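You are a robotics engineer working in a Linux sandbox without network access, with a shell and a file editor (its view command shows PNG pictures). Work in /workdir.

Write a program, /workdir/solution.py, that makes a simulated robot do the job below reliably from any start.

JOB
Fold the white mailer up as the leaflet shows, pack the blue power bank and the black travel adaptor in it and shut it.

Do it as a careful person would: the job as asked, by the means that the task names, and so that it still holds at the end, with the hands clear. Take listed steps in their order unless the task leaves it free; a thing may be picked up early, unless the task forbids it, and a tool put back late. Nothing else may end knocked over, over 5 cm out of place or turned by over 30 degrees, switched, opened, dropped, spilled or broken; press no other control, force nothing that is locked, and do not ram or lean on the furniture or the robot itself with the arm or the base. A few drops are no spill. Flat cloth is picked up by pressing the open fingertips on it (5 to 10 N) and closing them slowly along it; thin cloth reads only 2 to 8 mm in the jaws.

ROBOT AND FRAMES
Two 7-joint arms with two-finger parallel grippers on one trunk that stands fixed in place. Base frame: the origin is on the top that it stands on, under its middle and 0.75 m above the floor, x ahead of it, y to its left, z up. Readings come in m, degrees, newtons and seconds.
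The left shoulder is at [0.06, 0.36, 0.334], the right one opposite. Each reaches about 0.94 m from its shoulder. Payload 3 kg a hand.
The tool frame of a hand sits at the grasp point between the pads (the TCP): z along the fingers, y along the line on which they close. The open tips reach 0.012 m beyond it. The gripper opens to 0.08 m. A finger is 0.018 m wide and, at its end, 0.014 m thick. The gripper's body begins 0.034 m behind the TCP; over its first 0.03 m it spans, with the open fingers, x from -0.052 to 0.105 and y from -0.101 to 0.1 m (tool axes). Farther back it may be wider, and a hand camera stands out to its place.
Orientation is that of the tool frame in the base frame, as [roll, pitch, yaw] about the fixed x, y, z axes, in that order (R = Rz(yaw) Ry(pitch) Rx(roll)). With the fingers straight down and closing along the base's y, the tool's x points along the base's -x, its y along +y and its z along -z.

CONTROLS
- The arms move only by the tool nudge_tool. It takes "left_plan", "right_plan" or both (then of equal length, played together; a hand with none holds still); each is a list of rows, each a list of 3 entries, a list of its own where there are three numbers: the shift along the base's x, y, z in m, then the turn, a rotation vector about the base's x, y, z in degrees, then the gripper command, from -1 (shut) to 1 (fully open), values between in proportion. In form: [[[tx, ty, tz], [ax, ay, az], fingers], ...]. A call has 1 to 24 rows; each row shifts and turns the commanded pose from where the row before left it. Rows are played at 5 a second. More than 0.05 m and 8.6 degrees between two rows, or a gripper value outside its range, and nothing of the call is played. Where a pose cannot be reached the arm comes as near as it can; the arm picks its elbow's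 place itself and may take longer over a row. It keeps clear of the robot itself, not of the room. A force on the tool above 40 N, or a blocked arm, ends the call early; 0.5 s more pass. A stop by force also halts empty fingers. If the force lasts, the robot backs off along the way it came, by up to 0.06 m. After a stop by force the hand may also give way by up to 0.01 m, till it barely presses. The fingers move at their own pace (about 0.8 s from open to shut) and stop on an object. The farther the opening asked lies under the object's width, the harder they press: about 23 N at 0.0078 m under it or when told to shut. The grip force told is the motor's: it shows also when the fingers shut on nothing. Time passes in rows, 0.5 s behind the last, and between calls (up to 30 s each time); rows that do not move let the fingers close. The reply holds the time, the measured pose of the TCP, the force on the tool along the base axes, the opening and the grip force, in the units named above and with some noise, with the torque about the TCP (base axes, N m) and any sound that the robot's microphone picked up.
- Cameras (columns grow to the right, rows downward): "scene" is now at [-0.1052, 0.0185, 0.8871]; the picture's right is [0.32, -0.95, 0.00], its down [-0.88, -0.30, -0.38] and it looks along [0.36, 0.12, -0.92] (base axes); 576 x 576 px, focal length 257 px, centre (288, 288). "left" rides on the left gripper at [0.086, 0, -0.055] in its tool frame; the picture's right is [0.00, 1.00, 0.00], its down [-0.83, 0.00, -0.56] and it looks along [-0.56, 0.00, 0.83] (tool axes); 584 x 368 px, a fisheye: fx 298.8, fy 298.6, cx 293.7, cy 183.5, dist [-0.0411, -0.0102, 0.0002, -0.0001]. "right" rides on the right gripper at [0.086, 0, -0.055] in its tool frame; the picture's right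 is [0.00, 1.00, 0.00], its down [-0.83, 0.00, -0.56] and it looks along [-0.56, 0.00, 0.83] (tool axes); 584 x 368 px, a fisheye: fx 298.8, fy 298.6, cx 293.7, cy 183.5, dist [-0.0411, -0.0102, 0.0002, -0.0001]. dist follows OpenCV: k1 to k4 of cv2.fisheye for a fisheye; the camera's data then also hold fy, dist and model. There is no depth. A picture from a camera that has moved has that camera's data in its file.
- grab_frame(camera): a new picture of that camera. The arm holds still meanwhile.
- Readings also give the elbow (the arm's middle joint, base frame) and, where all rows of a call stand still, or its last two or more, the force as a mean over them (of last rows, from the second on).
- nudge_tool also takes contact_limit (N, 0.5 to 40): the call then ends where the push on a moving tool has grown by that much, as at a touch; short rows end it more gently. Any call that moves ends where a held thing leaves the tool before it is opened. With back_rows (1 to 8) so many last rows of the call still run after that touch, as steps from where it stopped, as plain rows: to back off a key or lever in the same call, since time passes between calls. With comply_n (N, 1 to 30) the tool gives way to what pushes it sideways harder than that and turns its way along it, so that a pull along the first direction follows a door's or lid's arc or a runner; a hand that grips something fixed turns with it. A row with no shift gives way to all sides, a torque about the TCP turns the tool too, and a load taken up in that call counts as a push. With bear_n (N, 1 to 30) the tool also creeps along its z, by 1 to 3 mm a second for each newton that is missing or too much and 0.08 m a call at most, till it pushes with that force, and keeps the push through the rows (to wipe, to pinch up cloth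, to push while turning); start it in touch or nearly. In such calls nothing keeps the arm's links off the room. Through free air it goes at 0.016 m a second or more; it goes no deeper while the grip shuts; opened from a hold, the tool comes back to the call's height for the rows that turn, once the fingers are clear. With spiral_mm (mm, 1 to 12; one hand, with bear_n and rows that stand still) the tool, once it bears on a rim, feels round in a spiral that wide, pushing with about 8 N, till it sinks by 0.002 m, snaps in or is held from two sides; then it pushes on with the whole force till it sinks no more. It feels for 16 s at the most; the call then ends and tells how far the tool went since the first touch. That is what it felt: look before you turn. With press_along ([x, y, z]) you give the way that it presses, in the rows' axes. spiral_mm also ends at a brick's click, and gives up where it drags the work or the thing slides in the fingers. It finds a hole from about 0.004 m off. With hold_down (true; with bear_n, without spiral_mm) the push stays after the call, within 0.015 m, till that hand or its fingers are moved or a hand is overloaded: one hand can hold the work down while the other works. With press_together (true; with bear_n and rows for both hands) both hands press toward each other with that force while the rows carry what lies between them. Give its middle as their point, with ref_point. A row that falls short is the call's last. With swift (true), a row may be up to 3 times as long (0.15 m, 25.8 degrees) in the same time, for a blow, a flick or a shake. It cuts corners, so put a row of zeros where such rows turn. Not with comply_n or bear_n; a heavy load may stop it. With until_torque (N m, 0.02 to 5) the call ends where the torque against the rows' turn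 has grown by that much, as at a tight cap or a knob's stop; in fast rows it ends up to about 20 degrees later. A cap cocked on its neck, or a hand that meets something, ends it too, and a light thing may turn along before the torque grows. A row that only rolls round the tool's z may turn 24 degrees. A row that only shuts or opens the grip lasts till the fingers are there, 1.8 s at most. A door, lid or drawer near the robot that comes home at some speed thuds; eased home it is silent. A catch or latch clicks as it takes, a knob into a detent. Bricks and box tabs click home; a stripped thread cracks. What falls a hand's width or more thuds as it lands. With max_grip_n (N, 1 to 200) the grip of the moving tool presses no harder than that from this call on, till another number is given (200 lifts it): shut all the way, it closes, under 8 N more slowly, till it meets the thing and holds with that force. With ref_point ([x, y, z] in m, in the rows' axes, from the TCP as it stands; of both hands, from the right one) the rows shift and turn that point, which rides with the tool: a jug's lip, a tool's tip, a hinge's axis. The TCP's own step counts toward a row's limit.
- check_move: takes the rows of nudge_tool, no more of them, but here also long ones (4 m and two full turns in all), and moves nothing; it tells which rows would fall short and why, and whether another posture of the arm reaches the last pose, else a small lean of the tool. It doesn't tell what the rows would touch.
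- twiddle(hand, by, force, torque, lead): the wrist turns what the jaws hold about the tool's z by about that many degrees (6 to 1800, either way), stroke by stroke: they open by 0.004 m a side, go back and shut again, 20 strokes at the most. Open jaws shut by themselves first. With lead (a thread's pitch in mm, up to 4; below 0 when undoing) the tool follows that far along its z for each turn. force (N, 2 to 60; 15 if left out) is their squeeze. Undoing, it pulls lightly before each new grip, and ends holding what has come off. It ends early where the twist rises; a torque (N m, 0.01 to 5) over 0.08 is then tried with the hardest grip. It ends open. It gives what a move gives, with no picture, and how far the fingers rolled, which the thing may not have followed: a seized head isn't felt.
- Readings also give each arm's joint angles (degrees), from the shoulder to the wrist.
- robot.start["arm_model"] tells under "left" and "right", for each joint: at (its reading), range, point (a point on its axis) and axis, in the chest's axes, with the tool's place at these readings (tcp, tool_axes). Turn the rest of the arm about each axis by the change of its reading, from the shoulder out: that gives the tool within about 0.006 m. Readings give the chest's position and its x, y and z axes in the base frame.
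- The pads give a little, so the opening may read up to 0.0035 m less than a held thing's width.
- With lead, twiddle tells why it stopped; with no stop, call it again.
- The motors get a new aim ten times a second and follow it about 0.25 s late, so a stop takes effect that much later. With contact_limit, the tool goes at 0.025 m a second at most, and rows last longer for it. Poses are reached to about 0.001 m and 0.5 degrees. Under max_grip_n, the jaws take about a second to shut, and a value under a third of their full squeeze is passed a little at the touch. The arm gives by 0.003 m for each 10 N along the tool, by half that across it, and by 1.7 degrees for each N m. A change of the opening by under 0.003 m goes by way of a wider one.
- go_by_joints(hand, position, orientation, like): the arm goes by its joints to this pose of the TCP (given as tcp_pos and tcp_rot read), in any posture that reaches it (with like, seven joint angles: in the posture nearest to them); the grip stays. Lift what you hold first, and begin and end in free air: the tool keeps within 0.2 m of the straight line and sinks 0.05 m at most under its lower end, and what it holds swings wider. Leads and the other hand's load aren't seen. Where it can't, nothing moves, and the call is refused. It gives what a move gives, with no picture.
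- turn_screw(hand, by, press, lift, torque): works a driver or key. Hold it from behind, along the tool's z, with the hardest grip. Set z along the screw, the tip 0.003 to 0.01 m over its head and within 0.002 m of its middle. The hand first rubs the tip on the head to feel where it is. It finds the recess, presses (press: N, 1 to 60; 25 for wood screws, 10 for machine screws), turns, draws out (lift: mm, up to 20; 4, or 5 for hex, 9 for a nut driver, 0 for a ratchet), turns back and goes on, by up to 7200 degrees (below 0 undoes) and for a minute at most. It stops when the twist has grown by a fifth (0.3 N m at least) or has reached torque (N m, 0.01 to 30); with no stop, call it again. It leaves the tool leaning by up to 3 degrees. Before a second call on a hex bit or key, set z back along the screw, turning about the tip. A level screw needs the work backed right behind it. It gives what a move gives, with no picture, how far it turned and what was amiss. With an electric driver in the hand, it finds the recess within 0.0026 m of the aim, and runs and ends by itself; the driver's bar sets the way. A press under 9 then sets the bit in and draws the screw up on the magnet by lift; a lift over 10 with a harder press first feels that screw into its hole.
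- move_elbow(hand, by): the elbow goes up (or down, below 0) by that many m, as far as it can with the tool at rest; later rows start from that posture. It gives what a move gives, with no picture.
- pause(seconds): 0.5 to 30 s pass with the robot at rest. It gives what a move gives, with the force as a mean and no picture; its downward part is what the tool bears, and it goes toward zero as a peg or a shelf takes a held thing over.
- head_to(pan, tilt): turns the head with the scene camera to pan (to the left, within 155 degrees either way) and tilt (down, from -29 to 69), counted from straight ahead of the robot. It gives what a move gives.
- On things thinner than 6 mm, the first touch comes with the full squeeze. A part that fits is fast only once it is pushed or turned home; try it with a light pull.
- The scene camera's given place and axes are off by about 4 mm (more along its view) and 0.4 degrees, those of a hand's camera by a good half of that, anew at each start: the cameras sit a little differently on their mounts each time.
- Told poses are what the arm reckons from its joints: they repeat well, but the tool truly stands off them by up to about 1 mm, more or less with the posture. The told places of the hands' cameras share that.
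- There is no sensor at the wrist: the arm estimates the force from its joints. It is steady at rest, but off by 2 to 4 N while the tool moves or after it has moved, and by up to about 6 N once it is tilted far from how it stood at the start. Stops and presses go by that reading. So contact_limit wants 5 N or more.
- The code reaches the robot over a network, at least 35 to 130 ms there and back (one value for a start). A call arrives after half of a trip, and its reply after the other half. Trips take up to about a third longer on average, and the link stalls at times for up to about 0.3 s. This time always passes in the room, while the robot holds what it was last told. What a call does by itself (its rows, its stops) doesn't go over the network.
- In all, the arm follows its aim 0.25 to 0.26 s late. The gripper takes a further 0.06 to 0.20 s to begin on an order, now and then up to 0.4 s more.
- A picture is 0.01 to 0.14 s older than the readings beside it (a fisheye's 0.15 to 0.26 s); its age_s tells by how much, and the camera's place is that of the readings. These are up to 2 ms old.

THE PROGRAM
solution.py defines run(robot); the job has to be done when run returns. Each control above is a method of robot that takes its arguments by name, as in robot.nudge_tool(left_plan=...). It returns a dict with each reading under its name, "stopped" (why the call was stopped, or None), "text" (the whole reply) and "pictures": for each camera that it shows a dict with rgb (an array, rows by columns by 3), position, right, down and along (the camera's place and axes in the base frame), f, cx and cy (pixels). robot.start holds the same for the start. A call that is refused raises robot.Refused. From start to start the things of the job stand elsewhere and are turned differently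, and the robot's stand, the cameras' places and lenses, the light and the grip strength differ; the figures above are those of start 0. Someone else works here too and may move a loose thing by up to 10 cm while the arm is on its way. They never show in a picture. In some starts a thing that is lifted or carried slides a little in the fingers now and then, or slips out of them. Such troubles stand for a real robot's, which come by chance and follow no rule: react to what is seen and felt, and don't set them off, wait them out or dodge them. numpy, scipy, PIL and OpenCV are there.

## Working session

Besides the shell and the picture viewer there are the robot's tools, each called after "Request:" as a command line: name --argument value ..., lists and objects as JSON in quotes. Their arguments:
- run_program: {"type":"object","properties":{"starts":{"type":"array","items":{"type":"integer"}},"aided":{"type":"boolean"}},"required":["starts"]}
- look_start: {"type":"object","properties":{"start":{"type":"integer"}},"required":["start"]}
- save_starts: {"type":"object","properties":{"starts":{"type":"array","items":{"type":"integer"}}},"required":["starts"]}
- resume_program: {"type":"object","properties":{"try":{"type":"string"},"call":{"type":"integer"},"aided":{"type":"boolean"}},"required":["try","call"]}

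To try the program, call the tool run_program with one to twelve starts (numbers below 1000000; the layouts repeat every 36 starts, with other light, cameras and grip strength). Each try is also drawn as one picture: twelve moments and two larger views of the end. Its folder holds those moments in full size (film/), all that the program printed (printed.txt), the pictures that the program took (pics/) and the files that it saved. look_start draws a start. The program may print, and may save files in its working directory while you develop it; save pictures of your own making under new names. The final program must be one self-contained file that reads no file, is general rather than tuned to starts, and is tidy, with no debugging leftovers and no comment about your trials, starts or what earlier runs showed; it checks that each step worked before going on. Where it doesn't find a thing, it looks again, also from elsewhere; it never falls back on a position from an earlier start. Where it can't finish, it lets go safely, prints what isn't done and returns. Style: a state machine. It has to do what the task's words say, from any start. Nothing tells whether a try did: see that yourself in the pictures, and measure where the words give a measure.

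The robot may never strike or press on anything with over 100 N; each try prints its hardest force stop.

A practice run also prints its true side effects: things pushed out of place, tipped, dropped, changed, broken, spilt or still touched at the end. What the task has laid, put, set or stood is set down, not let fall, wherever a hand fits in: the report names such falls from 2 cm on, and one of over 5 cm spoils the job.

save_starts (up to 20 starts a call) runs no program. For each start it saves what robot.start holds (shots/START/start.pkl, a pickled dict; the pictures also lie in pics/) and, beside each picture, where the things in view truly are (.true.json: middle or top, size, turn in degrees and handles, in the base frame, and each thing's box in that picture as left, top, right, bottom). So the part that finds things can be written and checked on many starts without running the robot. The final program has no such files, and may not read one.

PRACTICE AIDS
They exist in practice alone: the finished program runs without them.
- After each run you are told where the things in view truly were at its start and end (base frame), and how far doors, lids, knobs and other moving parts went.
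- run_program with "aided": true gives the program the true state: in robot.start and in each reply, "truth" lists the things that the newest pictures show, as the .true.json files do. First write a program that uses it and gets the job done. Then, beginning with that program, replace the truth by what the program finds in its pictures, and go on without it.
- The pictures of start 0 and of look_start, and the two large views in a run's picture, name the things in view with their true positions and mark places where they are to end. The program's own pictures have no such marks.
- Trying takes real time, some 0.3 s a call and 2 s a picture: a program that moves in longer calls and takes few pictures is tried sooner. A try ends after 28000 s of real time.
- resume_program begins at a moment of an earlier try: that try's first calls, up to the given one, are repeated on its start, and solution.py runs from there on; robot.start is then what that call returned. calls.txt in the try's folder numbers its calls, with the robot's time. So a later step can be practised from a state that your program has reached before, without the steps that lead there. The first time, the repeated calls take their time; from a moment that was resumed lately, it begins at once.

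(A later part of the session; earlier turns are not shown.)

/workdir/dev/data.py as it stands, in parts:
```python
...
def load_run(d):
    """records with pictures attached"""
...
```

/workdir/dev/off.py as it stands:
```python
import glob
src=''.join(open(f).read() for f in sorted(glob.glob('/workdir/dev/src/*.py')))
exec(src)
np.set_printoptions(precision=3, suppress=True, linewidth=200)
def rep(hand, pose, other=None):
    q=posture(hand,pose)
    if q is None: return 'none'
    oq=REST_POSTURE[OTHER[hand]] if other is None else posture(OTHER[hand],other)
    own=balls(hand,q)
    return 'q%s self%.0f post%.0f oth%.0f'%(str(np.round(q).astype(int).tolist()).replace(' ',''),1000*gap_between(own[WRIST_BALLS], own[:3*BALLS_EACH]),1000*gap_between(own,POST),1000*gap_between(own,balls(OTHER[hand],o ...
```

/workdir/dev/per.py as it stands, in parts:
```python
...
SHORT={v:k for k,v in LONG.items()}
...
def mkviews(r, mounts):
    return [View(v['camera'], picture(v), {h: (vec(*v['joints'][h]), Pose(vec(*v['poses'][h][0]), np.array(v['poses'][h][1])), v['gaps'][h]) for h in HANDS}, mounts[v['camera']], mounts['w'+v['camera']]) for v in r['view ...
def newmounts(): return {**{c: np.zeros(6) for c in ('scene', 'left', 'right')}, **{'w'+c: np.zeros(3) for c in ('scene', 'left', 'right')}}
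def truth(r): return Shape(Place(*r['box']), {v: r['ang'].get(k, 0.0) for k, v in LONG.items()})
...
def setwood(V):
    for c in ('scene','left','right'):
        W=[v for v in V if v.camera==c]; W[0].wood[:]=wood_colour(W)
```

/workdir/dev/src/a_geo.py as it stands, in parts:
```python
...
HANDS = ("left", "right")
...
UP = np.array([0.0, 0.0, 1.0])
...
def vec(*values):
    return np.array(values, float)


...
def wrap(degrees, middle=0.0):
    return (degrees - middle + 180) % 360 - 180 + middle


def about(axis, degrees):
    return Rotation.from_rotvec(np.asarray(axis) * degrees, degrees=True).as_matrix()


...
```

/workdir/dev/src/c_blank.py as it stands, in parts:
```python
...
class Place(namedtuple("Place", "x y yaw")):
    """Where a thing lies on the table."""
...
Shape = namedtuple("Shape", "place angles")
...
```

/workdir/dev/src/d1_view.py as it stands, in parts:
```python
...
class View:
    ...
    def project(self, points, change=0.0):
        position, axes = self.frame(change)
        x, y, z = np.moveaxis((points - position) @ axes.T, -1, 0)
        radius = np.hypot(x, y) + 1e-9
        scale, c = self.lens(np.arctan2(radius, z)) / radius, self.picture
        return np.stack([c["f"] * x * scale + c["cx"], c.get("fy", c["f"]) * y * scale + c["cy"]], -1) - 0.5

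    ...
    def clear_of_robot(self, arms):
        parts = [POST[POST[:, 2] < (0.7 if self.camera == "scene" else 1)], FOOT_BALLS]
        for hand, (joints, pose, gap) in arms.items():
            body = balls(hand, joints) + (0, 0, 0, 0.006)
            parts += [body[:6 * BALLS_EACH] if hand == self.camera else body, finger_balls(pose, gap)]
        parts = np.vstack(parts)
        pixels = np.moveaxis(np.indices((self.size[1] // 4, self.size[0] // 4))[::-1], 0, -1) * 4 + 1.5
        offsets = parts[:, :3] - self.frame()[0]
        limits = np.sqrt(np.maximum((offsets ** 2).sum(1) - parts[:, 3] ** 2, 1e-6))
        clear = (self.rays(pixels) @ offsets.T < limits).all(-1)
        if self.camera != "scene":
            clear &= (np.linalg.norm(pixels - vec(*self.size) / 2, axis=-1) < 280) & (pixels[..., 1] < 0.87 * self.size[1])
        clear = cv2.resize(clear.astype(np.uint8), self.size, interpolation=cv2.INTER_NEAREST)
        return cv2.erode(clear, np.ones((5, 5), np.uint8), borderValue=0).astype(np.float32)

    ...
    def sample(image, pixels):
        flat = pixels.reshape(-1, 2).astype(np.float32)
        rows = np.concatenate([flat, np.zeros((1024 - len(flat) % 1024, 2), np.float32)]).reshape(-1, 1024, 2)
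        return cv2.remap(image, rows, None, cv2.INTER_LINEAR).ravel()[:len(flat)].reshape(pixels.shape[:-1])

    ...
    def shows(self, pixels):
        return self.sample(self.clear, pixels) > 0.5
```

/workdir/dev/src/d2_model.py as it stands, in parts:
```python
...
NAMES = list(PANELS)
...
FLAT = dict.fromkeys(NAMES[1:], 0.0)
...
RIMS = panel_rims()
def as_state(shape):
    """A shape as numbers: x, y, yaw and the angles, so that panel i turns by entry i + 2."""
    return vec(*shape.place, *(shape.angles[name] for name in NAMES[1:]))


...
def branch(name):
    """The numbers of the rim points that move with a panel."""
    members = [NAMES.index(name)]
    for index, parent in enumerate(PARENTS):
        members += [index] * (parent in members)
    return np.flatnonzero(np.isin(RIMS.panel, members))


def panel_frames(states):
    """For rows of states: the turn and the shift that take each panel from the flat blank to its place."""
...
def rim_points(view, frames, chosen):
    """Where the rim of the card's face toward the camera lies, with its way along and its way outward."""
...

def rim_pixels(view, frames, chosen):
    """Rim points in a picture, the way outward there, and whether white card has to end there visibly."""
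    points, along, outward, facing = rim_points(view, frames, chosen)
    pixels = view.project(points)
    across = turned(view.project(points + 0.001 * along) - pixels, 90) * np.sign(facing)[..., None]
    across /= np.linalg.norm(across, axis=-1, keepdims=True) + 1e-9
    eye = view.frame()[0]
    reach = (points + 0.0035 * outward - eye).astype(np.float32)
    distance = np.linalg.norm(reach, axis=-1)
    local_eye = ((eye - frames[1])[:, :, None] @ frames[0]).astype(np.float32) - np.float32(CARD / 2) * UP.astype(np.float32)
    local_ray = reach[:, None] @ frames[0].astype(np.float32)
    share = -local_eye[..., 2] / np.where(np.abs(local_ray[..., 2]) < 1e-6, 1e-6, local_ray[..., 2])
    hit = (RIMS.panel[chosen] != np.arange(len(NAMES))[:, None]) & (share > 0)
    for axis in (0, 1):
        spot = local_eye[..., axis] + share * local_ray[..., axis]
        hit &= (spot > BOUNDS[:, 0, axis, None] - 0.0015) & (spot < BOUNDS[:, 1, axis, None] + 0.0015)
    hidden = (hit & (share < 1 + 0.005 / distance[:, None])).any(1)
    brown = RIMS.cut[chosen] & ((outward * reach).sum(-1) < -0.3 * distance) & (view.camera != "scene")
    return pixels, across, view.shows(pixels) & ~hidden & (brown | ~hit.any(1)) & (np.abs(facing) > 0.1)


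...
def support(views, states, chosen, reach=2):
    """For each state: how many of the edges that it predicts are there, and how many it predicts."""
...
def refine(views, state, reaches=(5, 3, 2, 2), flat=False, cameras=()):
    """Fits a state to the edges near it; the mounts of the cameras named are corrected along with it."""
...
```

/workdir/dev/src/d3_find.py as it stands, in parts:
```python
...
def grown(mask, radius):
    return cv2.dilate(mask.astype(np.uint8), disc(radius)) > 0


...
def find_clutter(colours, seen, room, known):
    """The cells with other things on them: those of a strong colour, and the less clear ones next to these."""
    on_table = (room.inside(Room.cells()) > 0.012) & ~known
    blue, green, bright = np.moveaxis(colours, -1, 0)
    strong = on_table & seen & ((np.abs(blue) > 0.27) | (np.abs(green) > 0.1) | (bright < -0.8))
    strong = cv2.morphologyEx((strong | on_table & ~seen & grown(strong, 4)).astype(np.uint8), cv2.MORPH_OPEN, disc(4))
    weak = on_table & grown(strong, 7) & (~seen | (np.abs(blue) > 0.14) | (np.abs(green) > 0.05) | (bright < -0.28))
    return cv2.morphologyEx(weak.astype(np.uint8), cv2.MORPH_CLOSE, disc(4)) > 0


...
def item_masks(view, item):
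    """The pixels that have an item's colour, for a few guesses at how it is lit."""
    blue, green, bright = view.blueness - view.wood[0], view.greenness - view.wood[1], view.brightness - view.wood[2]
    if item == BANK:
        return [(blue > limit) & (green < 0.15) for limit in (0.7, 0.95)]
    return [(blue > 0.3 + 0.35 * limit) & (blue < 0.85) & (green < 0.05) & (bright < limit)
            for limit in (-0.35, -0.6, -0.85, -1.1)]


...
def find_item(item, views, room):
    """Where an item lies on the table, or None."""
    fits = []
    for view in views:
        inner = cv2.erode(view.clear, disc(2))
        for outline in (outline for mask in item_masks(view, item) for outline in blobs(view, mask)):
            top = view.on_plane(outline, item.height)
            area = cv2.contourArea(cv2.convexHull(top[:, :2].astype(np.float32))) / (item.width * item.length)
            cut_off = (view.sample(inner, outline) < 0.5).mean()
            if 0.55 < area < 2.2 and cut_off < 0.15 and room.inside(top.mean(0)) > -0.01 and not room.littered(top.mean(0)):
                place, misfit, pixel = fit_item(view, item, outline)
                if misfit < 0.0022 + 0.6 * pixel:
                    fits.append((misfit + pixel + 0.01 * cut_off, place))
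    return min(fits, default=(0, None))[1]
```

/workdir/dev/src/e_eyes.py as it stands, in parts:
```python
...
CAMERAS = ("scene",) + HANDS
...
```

View /workdir/tmp/a.png

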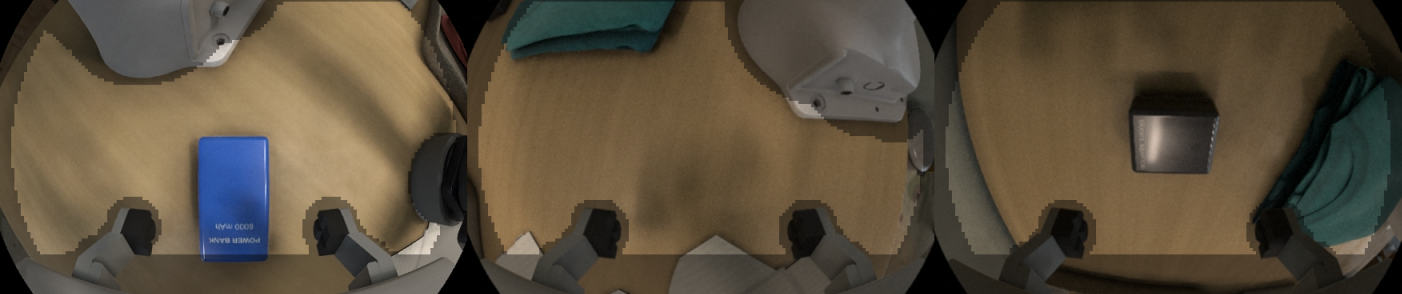

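```bash
cd /workdir; python3 - <<'E'
p='/workdir/dev/src/d1_view.py'; s=open(p).read()
s=s.replace('''            clear &= (np.linalg.norm(pixels - vec(*self.size) / 2, axis=-1) < 280) & (pixels[..., 1] < 0.87 * self.size[1])
''','''            x, y = np.moveaxis(pixels - vec(*self.size) / 2, -1, 0)
            clear &= (np.hypot(x, y) < 280) & (y < np.interp(np.abs(x), (80, 110), (0.46, 0.37)) * self.size[1])
''')
open(p,'w').write(s)
p='/workdir/dev/src/d3_find.py'; s=open(p).read()
s=s.replace('''    return [(blue > 0.3 + 0.35 * limit) & (blue < 0.85) & (green < 0.05) & (bright < limit)
            for limit in (-0.35, -0.6, -0.85, -1.1)]''','''    grey = (blue < 0.85) & (green < 0.05)
    dark = [grey & (blue > 0.3 + 0.35 * limit) & (bright < limit) for limit in (-0.35, -0.6, -0.85, -1.1)]
    glossy = dark[2] | grey & (blue > 0.18)
    return dark + [glossy & grown(dark[2], 30)]''')
s=s.replace("cut_off < 0.15 and","cut_off < 0.3 and").replace("misfit < 0.0022 + 0.6 * pixel","misfit < 0.0032 + 0.4 * pixel")
s=s.replace("((np.abs(blue) > 0.27) | (np.abs(green) > 0.1) | (bright < -0.8))","((np.abs(blue + 0.25 * np.maximum(bright, 0)) > 0.27) | (np.abs(green) > 0.1) | (bright < -0.8))")
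open(p,'w').write(s)
E
cat > dev/src/d4_shape.py <<'E'


# ---------------------------------------------------------------------------- finding the mailer's shape

ENTRY = {name: index + 2 for index, name in enumerate(NAMES)}
EVERY_RIM = np.arange(len(RIMS.panel))
LOCKED = {"outer": 90, "top": 80, "inner": 99, "front ear": 89, "back ear": 89}


def merit(views, states, chosen, reach):
    found, due = support(views, states, chosen, reach)
    return found - 0.4 * due


def share_seen(views, state):
    found, due = support(views, state[None], EVERY_RIM)
    return found[0] / (due[0] + 5)


def scan(views, state, names, options):
    """The state with those angles for some panels that the pictures bear out best; it stays unless they tell otherwise."""
    entries = [ENTRY[name] for name in names]
    states = np.tile(state, (len(options) + 1, 1))
    states[1:, entries] = np.reshape(options, (len(options), -1))
    change = np.abs(states - state).sum(1)
    return states[(merit(views, states, branch(names[0]), 3) - np.minimum(change / 10, 1.5) - change / 100).argmax()]


def scan_panels(views, state):
    """Tries the angles that each crease can have at this stage."""
    def angle(name):
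        return state[ENTRY[name]]

    free = np.arange(0, 125, 5)
    if max(angle(hand + " outer") for hand in HANDS) < 70:
        state = scan(views, state, ["front"], free)
        state = scan(views, state, ["back", "lid"], [(back, slope - back) for back in free[:21] for slope in range(-20, 25, 5)])
    else:
        state = scan(views, state, ["lid"], np.arange(-20, 184, 3) - angle("back"))
    for hand in HANDS:
        state = scan(views, state, [hand + " outer", hand + " top", hand + " inner"],
                     [(outer, min(turn, 10 + 0.4 * turn), max(0, 0.6 * turn - 10))
                      for outer in range(0, 95, 5) for turn in range(0, 185, 9) if turn < 30 + 2 * outer])
        if angle(hand + " outer") > 80 and angle(hand + " top") + angle(hand + " inner") > 160:
            state[[ENTRY[hand + " " + name] for name in LOCKED]] = list(LOCKED.values())
        for wall in ("front", "back"):
            if angle(wall) > 45 and angle(hand + " outer") < 70:
                state = scan(views, state, ["%s %s ear" % (hand, wall)], free)
    if angle("back") + angle("lid") < 150:
        for name in ("tuck", "left wing", "right wing"):
            state = scan(views, state, [name], free)
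    return state


def search_place(views, state, distance, angle):
    """The state shifted and turned, by up to that much, to where its edges show best."""
    steps = np.linspace(-distance, distance, 2 * round(distance / 0.006) + 1)
    shifts = np.array([(x, y, 0) for x in steps for y in steps])
    turns = np.linspace(-angle, angle, 2 * round(angle / 2.5) + 1)
    scores, frames = np.zeros((len(turns), len(shifts))), panel_frames(state[None])
    for view in views:
        _, across, sharp = (part[0] for part in rim_pixels(view, frames, EVERY_RIM, masked=False))
        chosen = np.flatnonzero(sharp)[::3]
        points = rim_points(view, frames, chosen)[0][0] - (state[0], state[1], 0)
        step = across[chosen] * (2 if view.camera == "scene" else 4)
        for row, turn in zip(scores, turns):
            pixels = view.project(points @ about(UP, turn).T + (shifts + (state[0], state[1], 0))[:, None])
            fall = view.sample(view.whiteness, pixels - step) - view.sample(view.whiteness, pixels + step)
            row += ((np.clip(fall / 0.3, 0, 1) - 0.3) * view.shows(pixels)).sum(1)
    turn, shift = np.unravel_index(scores.argmax(), scores.shape)
    return state + np.r_[shifts[shift, :2], turns[turn], np.zeros(len(state) - 3)]


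def find_shape(views, state):
    """The state that the pictures show, starting from the one expected, and the share of its edges that are seen."""
    best = (0.0, state)
    for distance, angle in ((0.018, 5), (0.12, 15)):
        fit = refine(views, search_place(views, state, distance, angle), (4, 3), flat=True)
        for _ in range(2):
            fit = refine(views, scan_panels(views, fit), (4, 3, 2))
        best = max(best, (share_seen(views, fit), fit), key=lambda option: option[0])
        if best[0] > 0.75:
            break
    return best[::-1]
E
python3 - <<'E'
p='/workdir/dev/src/d2_model.py'; s=open(p).read()
s=s.replace("def rim_pixels(view, frames, chosen):","def rim_pixels(view, frames, chosen, masked=True):")
s=s.replace("return pixels, across, view.shows(pixels) & ~hidden","return pixels, across, (view.shows(pixels) | (not masked)) & ~hidden")
open(p,'w').write(s)
E
cat > dev/tshape.py <<'E'
exec(open('/workdir/dev/per.py').read())
import sys
def fmt(d): return ' '.join('%s%+.0f'%(SHORT[n],x) for n,x in zip(NAMES[1:],d[3:]) if abs(x)>3.5)
def go(run, verbose=True):
    R=load_run('runs/'+run); M=newmounts(); st=None; out=[]
    for r in R:
        if 'mounts' in r: M=r['mounts']
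        elif r['kind']=='room': setwood(mkviews(r,M))
        elif r['kind']=='mounts': refine(mkviews(r,M),as_state(truth(r)),(9,6,4,3,2),flat=True,cameras=CAMERAS)
        if r['kind']!='shape': continue
        T=as_state(truth(r))
        if st is None: st=as_state(Shape(Place(0,0,0),FLAT))
        st[:3]=r['before'][:3] if 'before' in r else r['expected']
        V=mkviews(r,M); t0=time.time(); st,sh=find_shape(V,st); d=st-T; d[2]=wrap(d[2])
        print(r['n'],(r['state'] or '')[:7],len(V),'%.2f/%.2f'%(sh,share_seen(V,T)),'%.1f,%.1f,%.1f'%(1000*d[0],1000*d[1],d[2]),fmt(d),'%.1fs'%(time.time()-t0),flush=True)
        out.append((r['n'],st.copy()))
    pickle.dump(out,open('/workdir/tmp/est_'+run+'.pkl','wb'))
for run in sys.argv[1:]: print('#',run); go(run)
E
python3 dev/tshape.py 068_start3
```

```text
# 068_start3
228 tuck 3 0.99/0.99 0.9,0.8,-0.0  0.8s
255 tuck 3 0.99/0.99 0.8,1.2,-0.2  0.8s
268 wings 3 0.99/0.99 0.7,1.0,-0.2  0.7s
291 wings 3 0.95/0.94 0.4,0.7,-0.1  0.7s
320 back 3 0.97/0.96 0.1,0.5,-0.1  0.8s
351 front 3 0.96/0.96 0.1,0.5,0.1  0.7s
385 left_ea 3 0.95/0.95 0.6,0.6,-0.1  0.8s
403 right_e 3 0.95/0.95 0.1,0.3,0.1  0.7s
437 right_e 3 0.92/0.92 0.2,0.5,-0.1  0.6s
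463 right_s 2 0.81/0.94 0.3,0.4,0.3 F-9 B-53 L+30 T-7 lfe-4 rw-64 rt-4 ri+4 0.4s
475 right_s 3 0.93/0.93 -0.0,0.6,-0.1 rt+6 0.8s
501 right_s 2 0.64/0.88 0.1,-3.0,1.2 B-81 L+64 T-7 lfe-4 rw-30 ro-9 rt+14 ri+13 1.3s
533 right_s 3 0.92/0.92 -0.2,0.3,0.1 rfe-4 rt-19 ri-28 0.7s
560 left_si 2 0.78/0.87 -1.1,8.4,-2.1 T+6 lbe-5 lo-8 lt+26 li+14 rfe-5 rt-19 ri-28 0.4s
593 left_si 3 0.94/0.93 0.8,0.4,0.1 lbe-4 lt-22 li-29 rfe-6 rt-19 ri-28 0.6s
616 pack 3 0.94/0.93 0.8,0.6,0.1 lbe-5 lt-22 li-29 rbe-4 rfe-4 rt-20 ri-28 0.5s
639 pack 3 0.94/0.93 0.9,0.5,0.1 lbe-5 lt-22 li-29 rbe-5 rfe-5 rt-20 ri-28 0.4s
678 pack 3 0.94/0.92 1.0,0.7,-0.0 lbe-5 lfe-5 lt-22 li-29 rbe-5 rfe-4 rt-19 ri-28 0.4s
693 pack 3 0.94/0.93 1.0,0.7,0.1 lbe-4 lt-22 li-29 rbe-5 rfe-4 rt-20 ri-28 0.5s
724 pack 3 0.94/0.92 1.1,0.7,0.0 lbe-5 lfe-4 lt-23 li-29 rbe-5 rfe-6 rt-20 ri-28 0.5s
740 lid 3 0.88/0.87 0.5,0.6,0.0 lbe-4 lfe-4 lt-23 li-35 rbe-6 rfe-5 rt-26 ri-30 0.3s
773 lid 3 0.86/0.88 -0.1,0.8,-0.2 lbe-4 lt-37 li-62 rw-16 rbe-5 rfe-5 rt-50 ri-76 0.4s
801 lid 3 0.86/0.89 1.3,0.6,0.1 lbe-4 lfe-4 lt-43 li-68 rw-5 rbe-5 rfe-6 rt-45 ri-72 0.5s
829 lid 3 0.87/0.90 0.8,0.5,-0.1 lbe-4 lfe-5 lt-43 li-66 rbe-4 rfe-5 rt-42 ri-65 0.5s
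857 lid 3 0.87/0.89 0.6,0.4,-0.2 lfe-4 lt-39 li-62 rbe-5 rfe-5 rt-40 ri-61 0.6s
885 lid 3 0.87/0.88 0.2,0.9,0.1 lfe-4 lt-40 li-61 rbe-6 rfe-5 rt-42 ri-67 0.5s
913 lid 3 0.87/0.88 0.0,0.8,-0.3 lfe-4 lt-39 li-60 rbe-6 rfe-5 rt-41 ri-64 0.5s
941 lid 3 0.70/0.87 -0.0,0.6,0.3 L-10 T-49 lfe-4 lt-20 li-28 rbe-6 rfe-5 rt-48 ri-75 1.2s
```

```bash
cd /workdir; ls dev dev/src; wc -l dev/src/*.py; cat dev/src/a_geo.py dev/src/b_arm.py
```

```text
dev:
build.sh
cam.py
data.py
devtools.py
e1.py
e10.py
e11.py
e2.py
e3.py
e4.py
e5.py
e6.py
e7.py
e8.py
e9.py
fitcol.py
fold.py
full_truth.py
kin.py
last.sh
lg.sh
lib.py
logs.sh
mk.sh
mock.py
off.py
per.py
push.py
res.py
short.sh
src
src_old
steps.py
steps2.py
steps3.py
steps4.py
titems.py
tlay.py
tpush.py
tshape.py
x1.py
x2.py
x3.py
x4.py
x5.py
x6.py
x7.py
x8.py
x9.py
y1.py
y2.py
y3.py
y4.py
y5.py
y6.py
y7.py
y8.py
y9.py
z1.py

dev/src:
a_geo.py
b_arm.py
c_blank.py
d1_view.py
d2_model.py
d3_find.py
d4_shape.py
e_eyes.py
f_items.py
g_slide.py
h_fold.py
i_job.py
   77 dev/src/a_geo.py
  323 dev/src/b_arm.py
  180 dev/src/c_blank.py
   91 dev/src/d1_view.py
  175 dev/src/d2_model.py
  134 dev/src/d3_find.py
   84 dev/src/d4_shape.py
  164 dev/src/e_eyes.py
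  156 dev/src/f_items.py
   82 dev/src/g_slide.py
  438 dev/src/h_fold.py
  154 dev/src/i_job.py
 2058 total
import itertools
import math
import re
from collections import namedtuple

import cv2
import numpy as np
from scipy.spatial.transform import Rotation

# ---------------------------------------------------------------------------- geometry

Pose = namedtuple("Pose", "p R")
HANDS = ("left", "right")
SIDE = {"left": 1, "right": -1}
OTHER = {"left": "right", "right": "left"}
UP = np.array([0.0, 0.0, 1.0])
DOWN = np.diag([-1.0, 1.0, -1.0])
TIP = 0.0124
TIP_CORNERS = np.array([(x, y, TIP) for x in (-0.009, 0.009) for y in (-0.0145, 0.0145)])


class Trouble(Exception):
    """A step that did not work."""


def vec(*values):
    return np.array(values, float)


def heading(degrees):
    return vec(math.cos(math.radians(degrees)), math.sin(math.radians(degrees)), 0)


def bearing(v):
    return math.degrees(math.atan2(v[1], v[0]))


def wrap(degrees, middle=0.0):
    return (degrees - middle + 180) % 360 - 180 + middle


def about(axis, degrees):
    return Rotation.from_rotvec(np.asarray(axis) * degrees, degrees=True).as_matrix()


def turned(v, degrees):
    """Plane vectors turned about the origin; broadcasts."""
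    c, s = np.cos(np.radians(degrees)), np.sin(np.radians(degrees))
    return np.stack([c * v[..., 0] - s * v[..., 1], s * v[..., 0] + c * v[..., 1]], -1)


def attitude(yaw, lean=0.0, toward=0.0):
    """Fingers down with the camera on the side opposite to yaw, the wrist leaning toward a bearing."""
    return about(heading(toward + 90), lean) @ about(UP, yaw) @ DOWN


def extent(R, direction):
    """How far the shut fingertips stand out from the TCP along a direction."""
    return float((TIP_CORNERS @ R.T @ direction).max())


def tip_over(point, height, R):
    """The pose with the shut fingertips over a point and their lowest corner at a height."""
    p = vec(point[0], point[1], 0) - R[:, 2] * TIP
    p[2] = height + extent(R, -UP)
    return Pose(p, R)


def shifted(pose, shift):
    return Pose(pose.p + shift, pose.R)


def between(a, b):
    """The shift and the turn that lead from one pose to another."""
    return b.p - a.p, Rotation.from_matrix(b.R @ a.R.T).as_rotvec(degrees=True)


# ---------------------------------------------------------------------------- model of the arms

FOOT = {"left": vec(0.06, 0.36, 0), "right": vec(0.06, -0.36, 0)}
JOINT_LOW = vec(-164, -99, -164, 6, -164, -33, -209)
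JOINT_HIGH = vec(164, 99, 164, 174, 164, 179, 119)
LINKS = ((0, 0.333, 0), (0, 0, -90), (0, 0.316, 90), (0.0825, 0, 90), (-0.0825, 0.384, -90), (0, 0, 90),
         (0.088, 0, 90))
# Capsules (link, end, end, radius); link 7 is the tool frame.
CAPSULES = ((0, (0, 0, -0.27), (0, 0, -0.2), 0.075), (0, (0, 0, -0.15), (0, 0, 0), 0.06),
            (0, (0, -0.07, 0), (0, 0.07, 0), 0.06), (2, (0, 0, -0.22), (0, 0, -0.07), 0.06),
            (2, (0.0825, -0.06, 0), (0.0825, 0.06, 0), 0.055), (4, (0, 0, -0.32), (0, 0, -0.2), 0.055),
            (4, (0, -0.04, -0.2), (0, -0.085, -0.05), 0.04), (4, (0, 0, 0), (0, -0.08, 0), 0.05),
            (5, (0.088, -0.01, 0), (0.088, 0.04, 0), 0.046), (6, (0, 0, 0.06), (0, 0, 0.09), 0.045),
            (7, (0, -0.075, -0.068), (0, 0.075, -0.068), 0.034), (7, (0.04, 0, -0.09), (0.088, 0, -0.062), 0.022))
BALLS_EACH = 5
WRIST_BALLS = slice(6 * BALLS_EACH, None)
POST = np.array([(0, 0, 0.02, 0.05)] + [(x, 0, 0.085, 0.032) for x in (-0.08, -0.04, 0, 0.025, 0.048)]
                + [(-0.16 * (z - 0.1), 0, z, 0.022) for z in np.arange(0.12, 0.85, 0.03)])


def link_frames(hand, q):
    m = -SIDE[hand]
    angles = np.radians([m * q[0], q[1], m * q[2], -q[3], m * q[4], 180 - q[5], m * q[6] + 180])
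    frame, frames = np.eye(4), []
    frame[:3, 3] = FOOT[hand] + 0.001 * UP
    for (a, d, twist), angle in zip(LINKS, angles):
        ct, st = math.cos(math.radians(twist)), math.sin(math.radians(twist))
        c, s = math.cos(angle), math.sin(angle)
        frame = frame @ np.array([[c, -s, 0, a], [s * ct, c * ct, -st, -st * d], [s * st, c * st, ct, ct * d],
                                  [0, 0, 0, 1]])
        frames.append(frame)
    tool = frame.copy()
    tool[:3, 3] += 0.2072 * frame[:3, 2]
    return frames + [tool]


def polar(hand, pose):
    """A pose as seen from the arm's foot: bearing, radius, height, twist of the hand and its lean."""
    offset = pose.p - FOOT[hand]
    azimuth = bearing(offset)
    R = about(UP, -azimuth) @ pose.R
    axis = np.cross(UP, -R[:, 2])
    lean = axis * math.degrees(math.acos(np.clip(-R[2, 2], -1, 1))) / max(np.linalg.norm(axis), 1e-9)
    level = about(lean, -1) @ R
    twist = wrap(bearing(-level[:, 0]), -45 * SIDE[hand])
    return vec(azimuth, math.hypot(*offset[:2]), pose.p[2], twist, lean[0], lean[1])


def from_polar(hand, values):
    azimuth, radius, height, twist, lean_x, lean_y = values
    R = about(UP, azimuth) @ about(vec(lean_x, lean_y, 0), 1) @ about(UP, twist) @ DOWN
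    return Pose(FOOT[hand] + radius * heading(azimuth) + height * UP, R)


def posture(hand, pose):
    """Joint angles with the elbow up that reach a pose, or None."""
    m = -SIDE[hand]
    azimuth, _, _, twist, _, _ = polar(hand, pose)
    q = vec(m * azimuth, 15, 0, 145, 0, 20, np.clip(-m * twist, -205, 115))
    for i in range(40):
        frames = link_frames(hand, q)
        tool = frames[7]
        error = np.r_[pose.p - tool[:3, 3], 0.3 * Rotation.from_matrix(pose.R @ tool[:3, :3].T).as_rotvec()]
        if i > 8 and np.linalg.norm(error) < 1e-4:
            return q
        axes = np.array([f[:3, 2] for f in frames[:7]]) * vec(m, 1, m, -1, m, -1, m)[:, None]
        arms = tool[:3, 3] - np.array([f[:3, 3] for f in frames[:7]])
        jacobian = np.vstack([np.cross(axes, arms).T, 0.3 * axes.T])
        inverse = jacobian.T @ np.linalg.inv(jacobian @ jacobian.T + 1e-5 * np.eye(6))
        change = np.degrees(inverse @ error)
        if i < 8:
            change -= 0.6 * (np.eye(7) - inverse @ jacobian) @ (q * vec(0, 0, 1, 0, 1, 0, 0))
        q = np.clip(q + change * min(1, 20 / max(np.abs(change).max(), 1e-9)), JOINT_LOW, JOINT_HIGH)
    return None


def balls(hand, q):
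    """The arm as balls: rows of x, y, z, radius."""
    frames, rows = link_frames(hand, q), []
    for link, a, b, radius in CAPSULES:
        points = np.linspace(a, b, BALLS_EACH) @ frames[link][:3, :3].T + frames[link][:3, 3]
        rows.append(np.c_[points, np.full(BALLS_EACH, radius)])
    return np.vstack(rows)


def gap_between(a, b):
    return float((np.linalg.norm(a[:, None, :3] - b[None, :, :3], axis=2) - a[:, None, 3] - b[None, :, 3]).min())


def clearance(hand, q, other_q):
    """The least room between an arm and its own foot, the post and the other arm."""
    own = balls(hand, q)
    return min(gap_between(own[WRIST_BALLS], own[:3 * BALLS_EACH]), gap_between(own, POST),
               gap_between(own, balls(OTHER[hand], other_q)) - 0.015)


# ---------------------------------------------------------------------------- moving the arms

OPEN = 0.08
HOVER = 0.2
ROOMY = 0.33


def above(hand, pose, height):
    """The place at a height over a pose, moved away from the arm's foot where it would be cramped."""
    x, y, _ = pose.p - FOOT[hand]
    if math.hypot(x, y) < ROOMY and (x > 0.09 or pose.p[1] * SIDE[hand] > 0.1):
        x, y = (math.sqrt(ROOMY ** 2 - y ** 2), y) if abs(y) < 0.25 else vec(x, y) * ROOMY / math.hypot(x, y)
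    return Pose(FOOT[hand] + (x, y, height), pose.R)


def rest_pose(hand):
    return Pose(FOOT[hand] + vec(0.36, 0, 0.26), attitude(0))


REST_POSTURE = {hand: posture(hand, rest_pose(hand)) for hand in HANDS}


class Rig:
    """Keeps track of the commanded poses and turns paths of poses into rows."""

    def __init__(self, robot):
        self.robot = robot
        self.reading = robot.start
        self.aim = {hand: self.pose(hand) for hand in HANDS}
        self.opening = {hand: self.gap(hand) for hand in HANDS}
        self.walls = (-1.0, 1.0)
        self.clicks = 0

    def call(self, name, **arguments):
        reply = getattr(self.robot, name)(**arguments)
        if "time_s" in reply:
            self.reading = reply
            self.clicks += reply["text"].count("click")
        return reply

    def pose(self, hand):
        R = Rotation.from_euler("xyz", self.reading[hand + "_tcp_rot"], degrees=True).as_matrix()
        return Pose(vec(*self.reading[hand + "_tcp_pos"]), R)

    def joints(self, hand):
        return vec(*self.reading[hand + "_joint angles"])

    def force(self, hand):
        return vec(*self.reading[hand + "_contact_force"])

    def gap(self, hand):
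        return self.reading[hand + "_finger_gap"]

    def spaced(self, paths, step):
        """The paths cut into poses that lie no more than a row apart."""
        poses = {hand: [self.aim[hand]] for hand in paths}
        for i in range(max(len(path) for path in paths.values())):
            moves = {hand: between(poses[hand][-1], path[min(i, len(path) - 1)]) for hand, path in paths.items()}
            count = max(1, *(math.ceil(max(np.linalg.norm(shift) / step, np.linalg.norm(turn) / 8.4) - 1e-6)
                             for shift, turn in moves.values()))
            for hand, (shift, turn) in moves.items():
                p, R = poses[hand][-1]
                poses[hand] += [Pose(p + shift * k / count, about(turn, k / count) @ R) for k in range(1, count + 1)]
        return {hand: path[1:] for hand, path in poses.items()}

    def play(self, poses, options):
        """Plays poses as rows; gives the number of the row at which it stopped, or None."""
        count = len(next(iter(poses.values())))
        size = math.ceil(count / math.ceil(count / 24))
        for first in range(0, count, size):
            plans = {}
            for hand, path in poses.items():
                part = [self.aim[hand]] + path[first:first + size]
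                fingers = float(np.clip(2 * self.opening[hand] / OPEN - 1, -1, 1))
                plans[hand + "_plan"] = [[v.tolist() for v in between(a, b)] + [fingers] for a, b in zip(part, part[1:])]
                self.aim[hand] = part[-1]
            reply = self.call("nudge_tool", **plans, **options)
            if reply["stopped"] or "out of reach" in reply["text"]:
                self.aim.update({hand: self.pose(hand) for hand in (HANDS if reply["stopped"] else poses)})
                row = re.search(r"in row (\d+)", reply["stopped"] or "")
                return first + (int(row.group(1)) if row else size) - 1
        return None

    def move(self, paths, step=0.048, wait=0, **options):
        """Plays a pose or a list of poses for each hand named; False if it was stopped or fell short.

        A hand that stands by takes up its press again after a stop. After a mere jolt the rest is tried more slowly.
        """
        paths = {hand: [path] if isinstance(path, Pose) else path for hand, path in paths.items()}
        standing = {hand: self.aim[hand] for hand in HANDS if hand not in paths}
        for attempt in range(3):
            poses = {hand: path + path[-1:] * wait for hand, path in self.spaced(paths, step).items()}
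            row = self.play(poses, options)
            if row is None:
                return True
            reason = self.reading["stopped"] or ""
            jolt = "passed its limit" in reason and max(np.linalg.norm(self.force(hand)) for hand in HANDS) < 30
            for hand, press in standing.items():
                for _ in range(3):
                    if np.linalg.norm(self.aim[hand].p - press.p) > 0.0005:
                        self.play(self.spaced({hand: [press]}, 0.0015), {})
            if "contact_limit" in options or not (jolt or "left the tool" in reason):
                break
            off = sum(np.linalg.norm([pose.p - self.aim[hand].p for pose in path[:row + 1]], axis=1)
                      for hand, path in poses.items())
            paths = {hand: path[int(np.argmin(off)):] for hand, path in poses.items()}
            step = min(step, 0.02) / 2
        return False

    def must(self, paths, **options):
        if not self.move(paths, **options):
            raise Trouble("a move was stopped or fell short")

    def feel(self, hand, pose, step=0.001, limit=5):
        """Moves a hand toward a pose; True if it touched something on the way."""
        return not self.move({hand: pose}, step=step, contact_limit=limit)

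    def grip(self, hand, opening, **options):
        self.opening[hand] = opening
        self.move({hand: self.aim[hand]}, **options)

    def dwell(self, seconds=3):
        self.call("pause", seconds=seconds)

    def by(self, hand, shift, **options):
        return self.move({hand: shifted(self.aim[hand], shift)}, **options)

    def travel(self, hand, goal):
        """Takes a hand through free air by its joints, which also puts its elbow right."""
        q = posture(hand, goal)
        if q is None:
            raise Trouble("the %s hand does not reach there" % hand)
        if np.linalg.norm(self.aim[hand].p - goal.p) > 0.002 or np.abs(q - self.joints(hand)).max() > 8:
            try:
                reply = self.call("go_by_joints", hand=hand, position=goal.p.tolist(), like=q.tolist(),
                                  orientation=Rotation.from_matrix(goal.R).as_euler("xyz", degrees=True).tolist())
                self.aim[hand] = self.pose(hand) if reply["stopped"] else goal
            except self.robot.Refused:
                self.swing(hand, goal)
        if np.linalg.norm(self.pose(hand).p - goal.p) > 0.005:
            self.must({hand: goal}, step=0.03)

    def passage(self, hand, goal):
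        """The least room that an arm has on its way to a pose."""
        q = posture(hand, goal)
        way = [] if q is None else np.linspace(self.joints(hand), q, 9)[1:]
        return min((clearance(hand, step, self.joints(OTHER[hand])) for step in way), default=-1.0)

    def spread(self, goals):
        """Takes both hands to their poses, first the one that has more room."""
        for hand in sorted(goals, key=lambda name: -self.passage(name, goals[name])):
            if self.passage(hand, goals[hand]) < -0.012:
                self.rest(hand)
            self.travel(hand, goals[hand])

    def swing(self, hand, goal):
        """Takes a hand round its own foot."""
        ends = polar(hand, self.aim[hand]), polar(hand, goal)
        self.must({hand: [from_polar(hand, values) for values in np.linspace(*ends, 16)[1:]]})

    def hover(self, hand, pose, opening):
        self.opening[hand] = opening
        self.travel(hand, above(hand, pose, max(HOVER, pose.p[2] + 0.03)))

    def descend(self, poses, over):
        """Brings hovering hands down to that far over their poses."""
        self.must({hand: [above(hand, pose, min(self.aim[hand].p[2], pose.p[2] + over + 0.02)),
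                          shifted(pose, over * UP)] for hand, pose in poses.items()}, step=0.025)

    def leave(self, *hands, over=0.03):
        """Lifts hands straight up by that much, and then on to where they hover."""
        paths = {}
        for hand in hands:
            pose = self.aim[hand]
            clear = pose.p[2] + over + 0.02
            if pose.p[2] < HOVER - 0.01:
                paths[hand] = [shifted(pose, over / 2 * UP), shifted(pose, over * UP), above(hand, pose, clear),
                               above(hand, pose, max(HOVER, clear))]
        if paths:
            self.must(paths)

    def rest(self, *hands):
        for hand in hands:
            self.travel(hand, rest_pose(hand))

    def press(self, hand, pose):
        """Holds card down under fingertips that are to stand on it at a pose."""
        self.descend({hand: pose}, 0.003)
        self.must({hand: shifted(pose, -0.005 * UP)}, step=0.0015)

    def seat(self, poses):
        """Feels for the table under fingertips and sets them just clear of it; gives their heights."""
        self.descend(poses, 0.003)
        self.must({hand: shifted(pose, -0.003 * UP) for hand, pose in poses.items()}, step=0.001, wait=2)
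        felt = {hand: self.pose(hand).p[2] - pose.p[2] for hand, pose in poses.items()}
        if max(felt.values()) > 0.002:
            raise Trouble("a fingertip came down on something")
        heights = {hand: (height if height > -0.002 else 0.0004) + 0.0008 for hand, height in felt.items()}
        self.must({hand: shifted(pose, heights[hand] * UP) for hand, pose in poses.items()}, wait=1)
        return heights

    def let_go(self, *hands):
        """Opens what is pinched and takes the hands up."""
        for hand in hands:
            if self.aim[hand].p[2] < HOVER - 0.01:
                if self.gap(hand) > 0.0015:
                    self.grip(hand, min(OPEN, self.gap(hand) + 0.016), max_grip_n=200)
                self.by(hand, 0.04 * UP, step=0.01)
                self.move({hand: above(hand, self.aim[hand], max(HOVER, self.aim[hand].p[2]))}, step=0.025)

    def ease(self, hand, pose):
        """How far a pose keeps from the joints' ends and from the rest of the robot: 1 is ample, under 0 too little."""
        q = posture(hand, pose)
        if q is None:
            return -1.0
        joints = min((q - JOINT_LOW).min(), (JOINT_HIGH - q).min() + 2, (q[5] + 9) * 1.2, (100 - abs(q[4])) / 2)
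        room = clearance(hand, q, REST_POSTURE[OTHER[hand]])
        body = balls(hand, q)
        walls = min((body[:, 1] - body[:, 3]).min() - self.walls[0], self.walls[1] - (body[:, 1] + body[:, 3]).max())
        return min(1.0, (joints - 4) / 12, (room - 0.012) / 0.03, walls / 0.02)

    def can_work(self, hand, *poses):
        """Whether a hand comes down on the first of these poses and reaches them all with ease."""
        way = (above(hand, poses[0], HOVER), shifted(poses[0], 0.06 * UP))
        return all(self.ease(hand, pose) > 0.3 for pose in poses + way)
```

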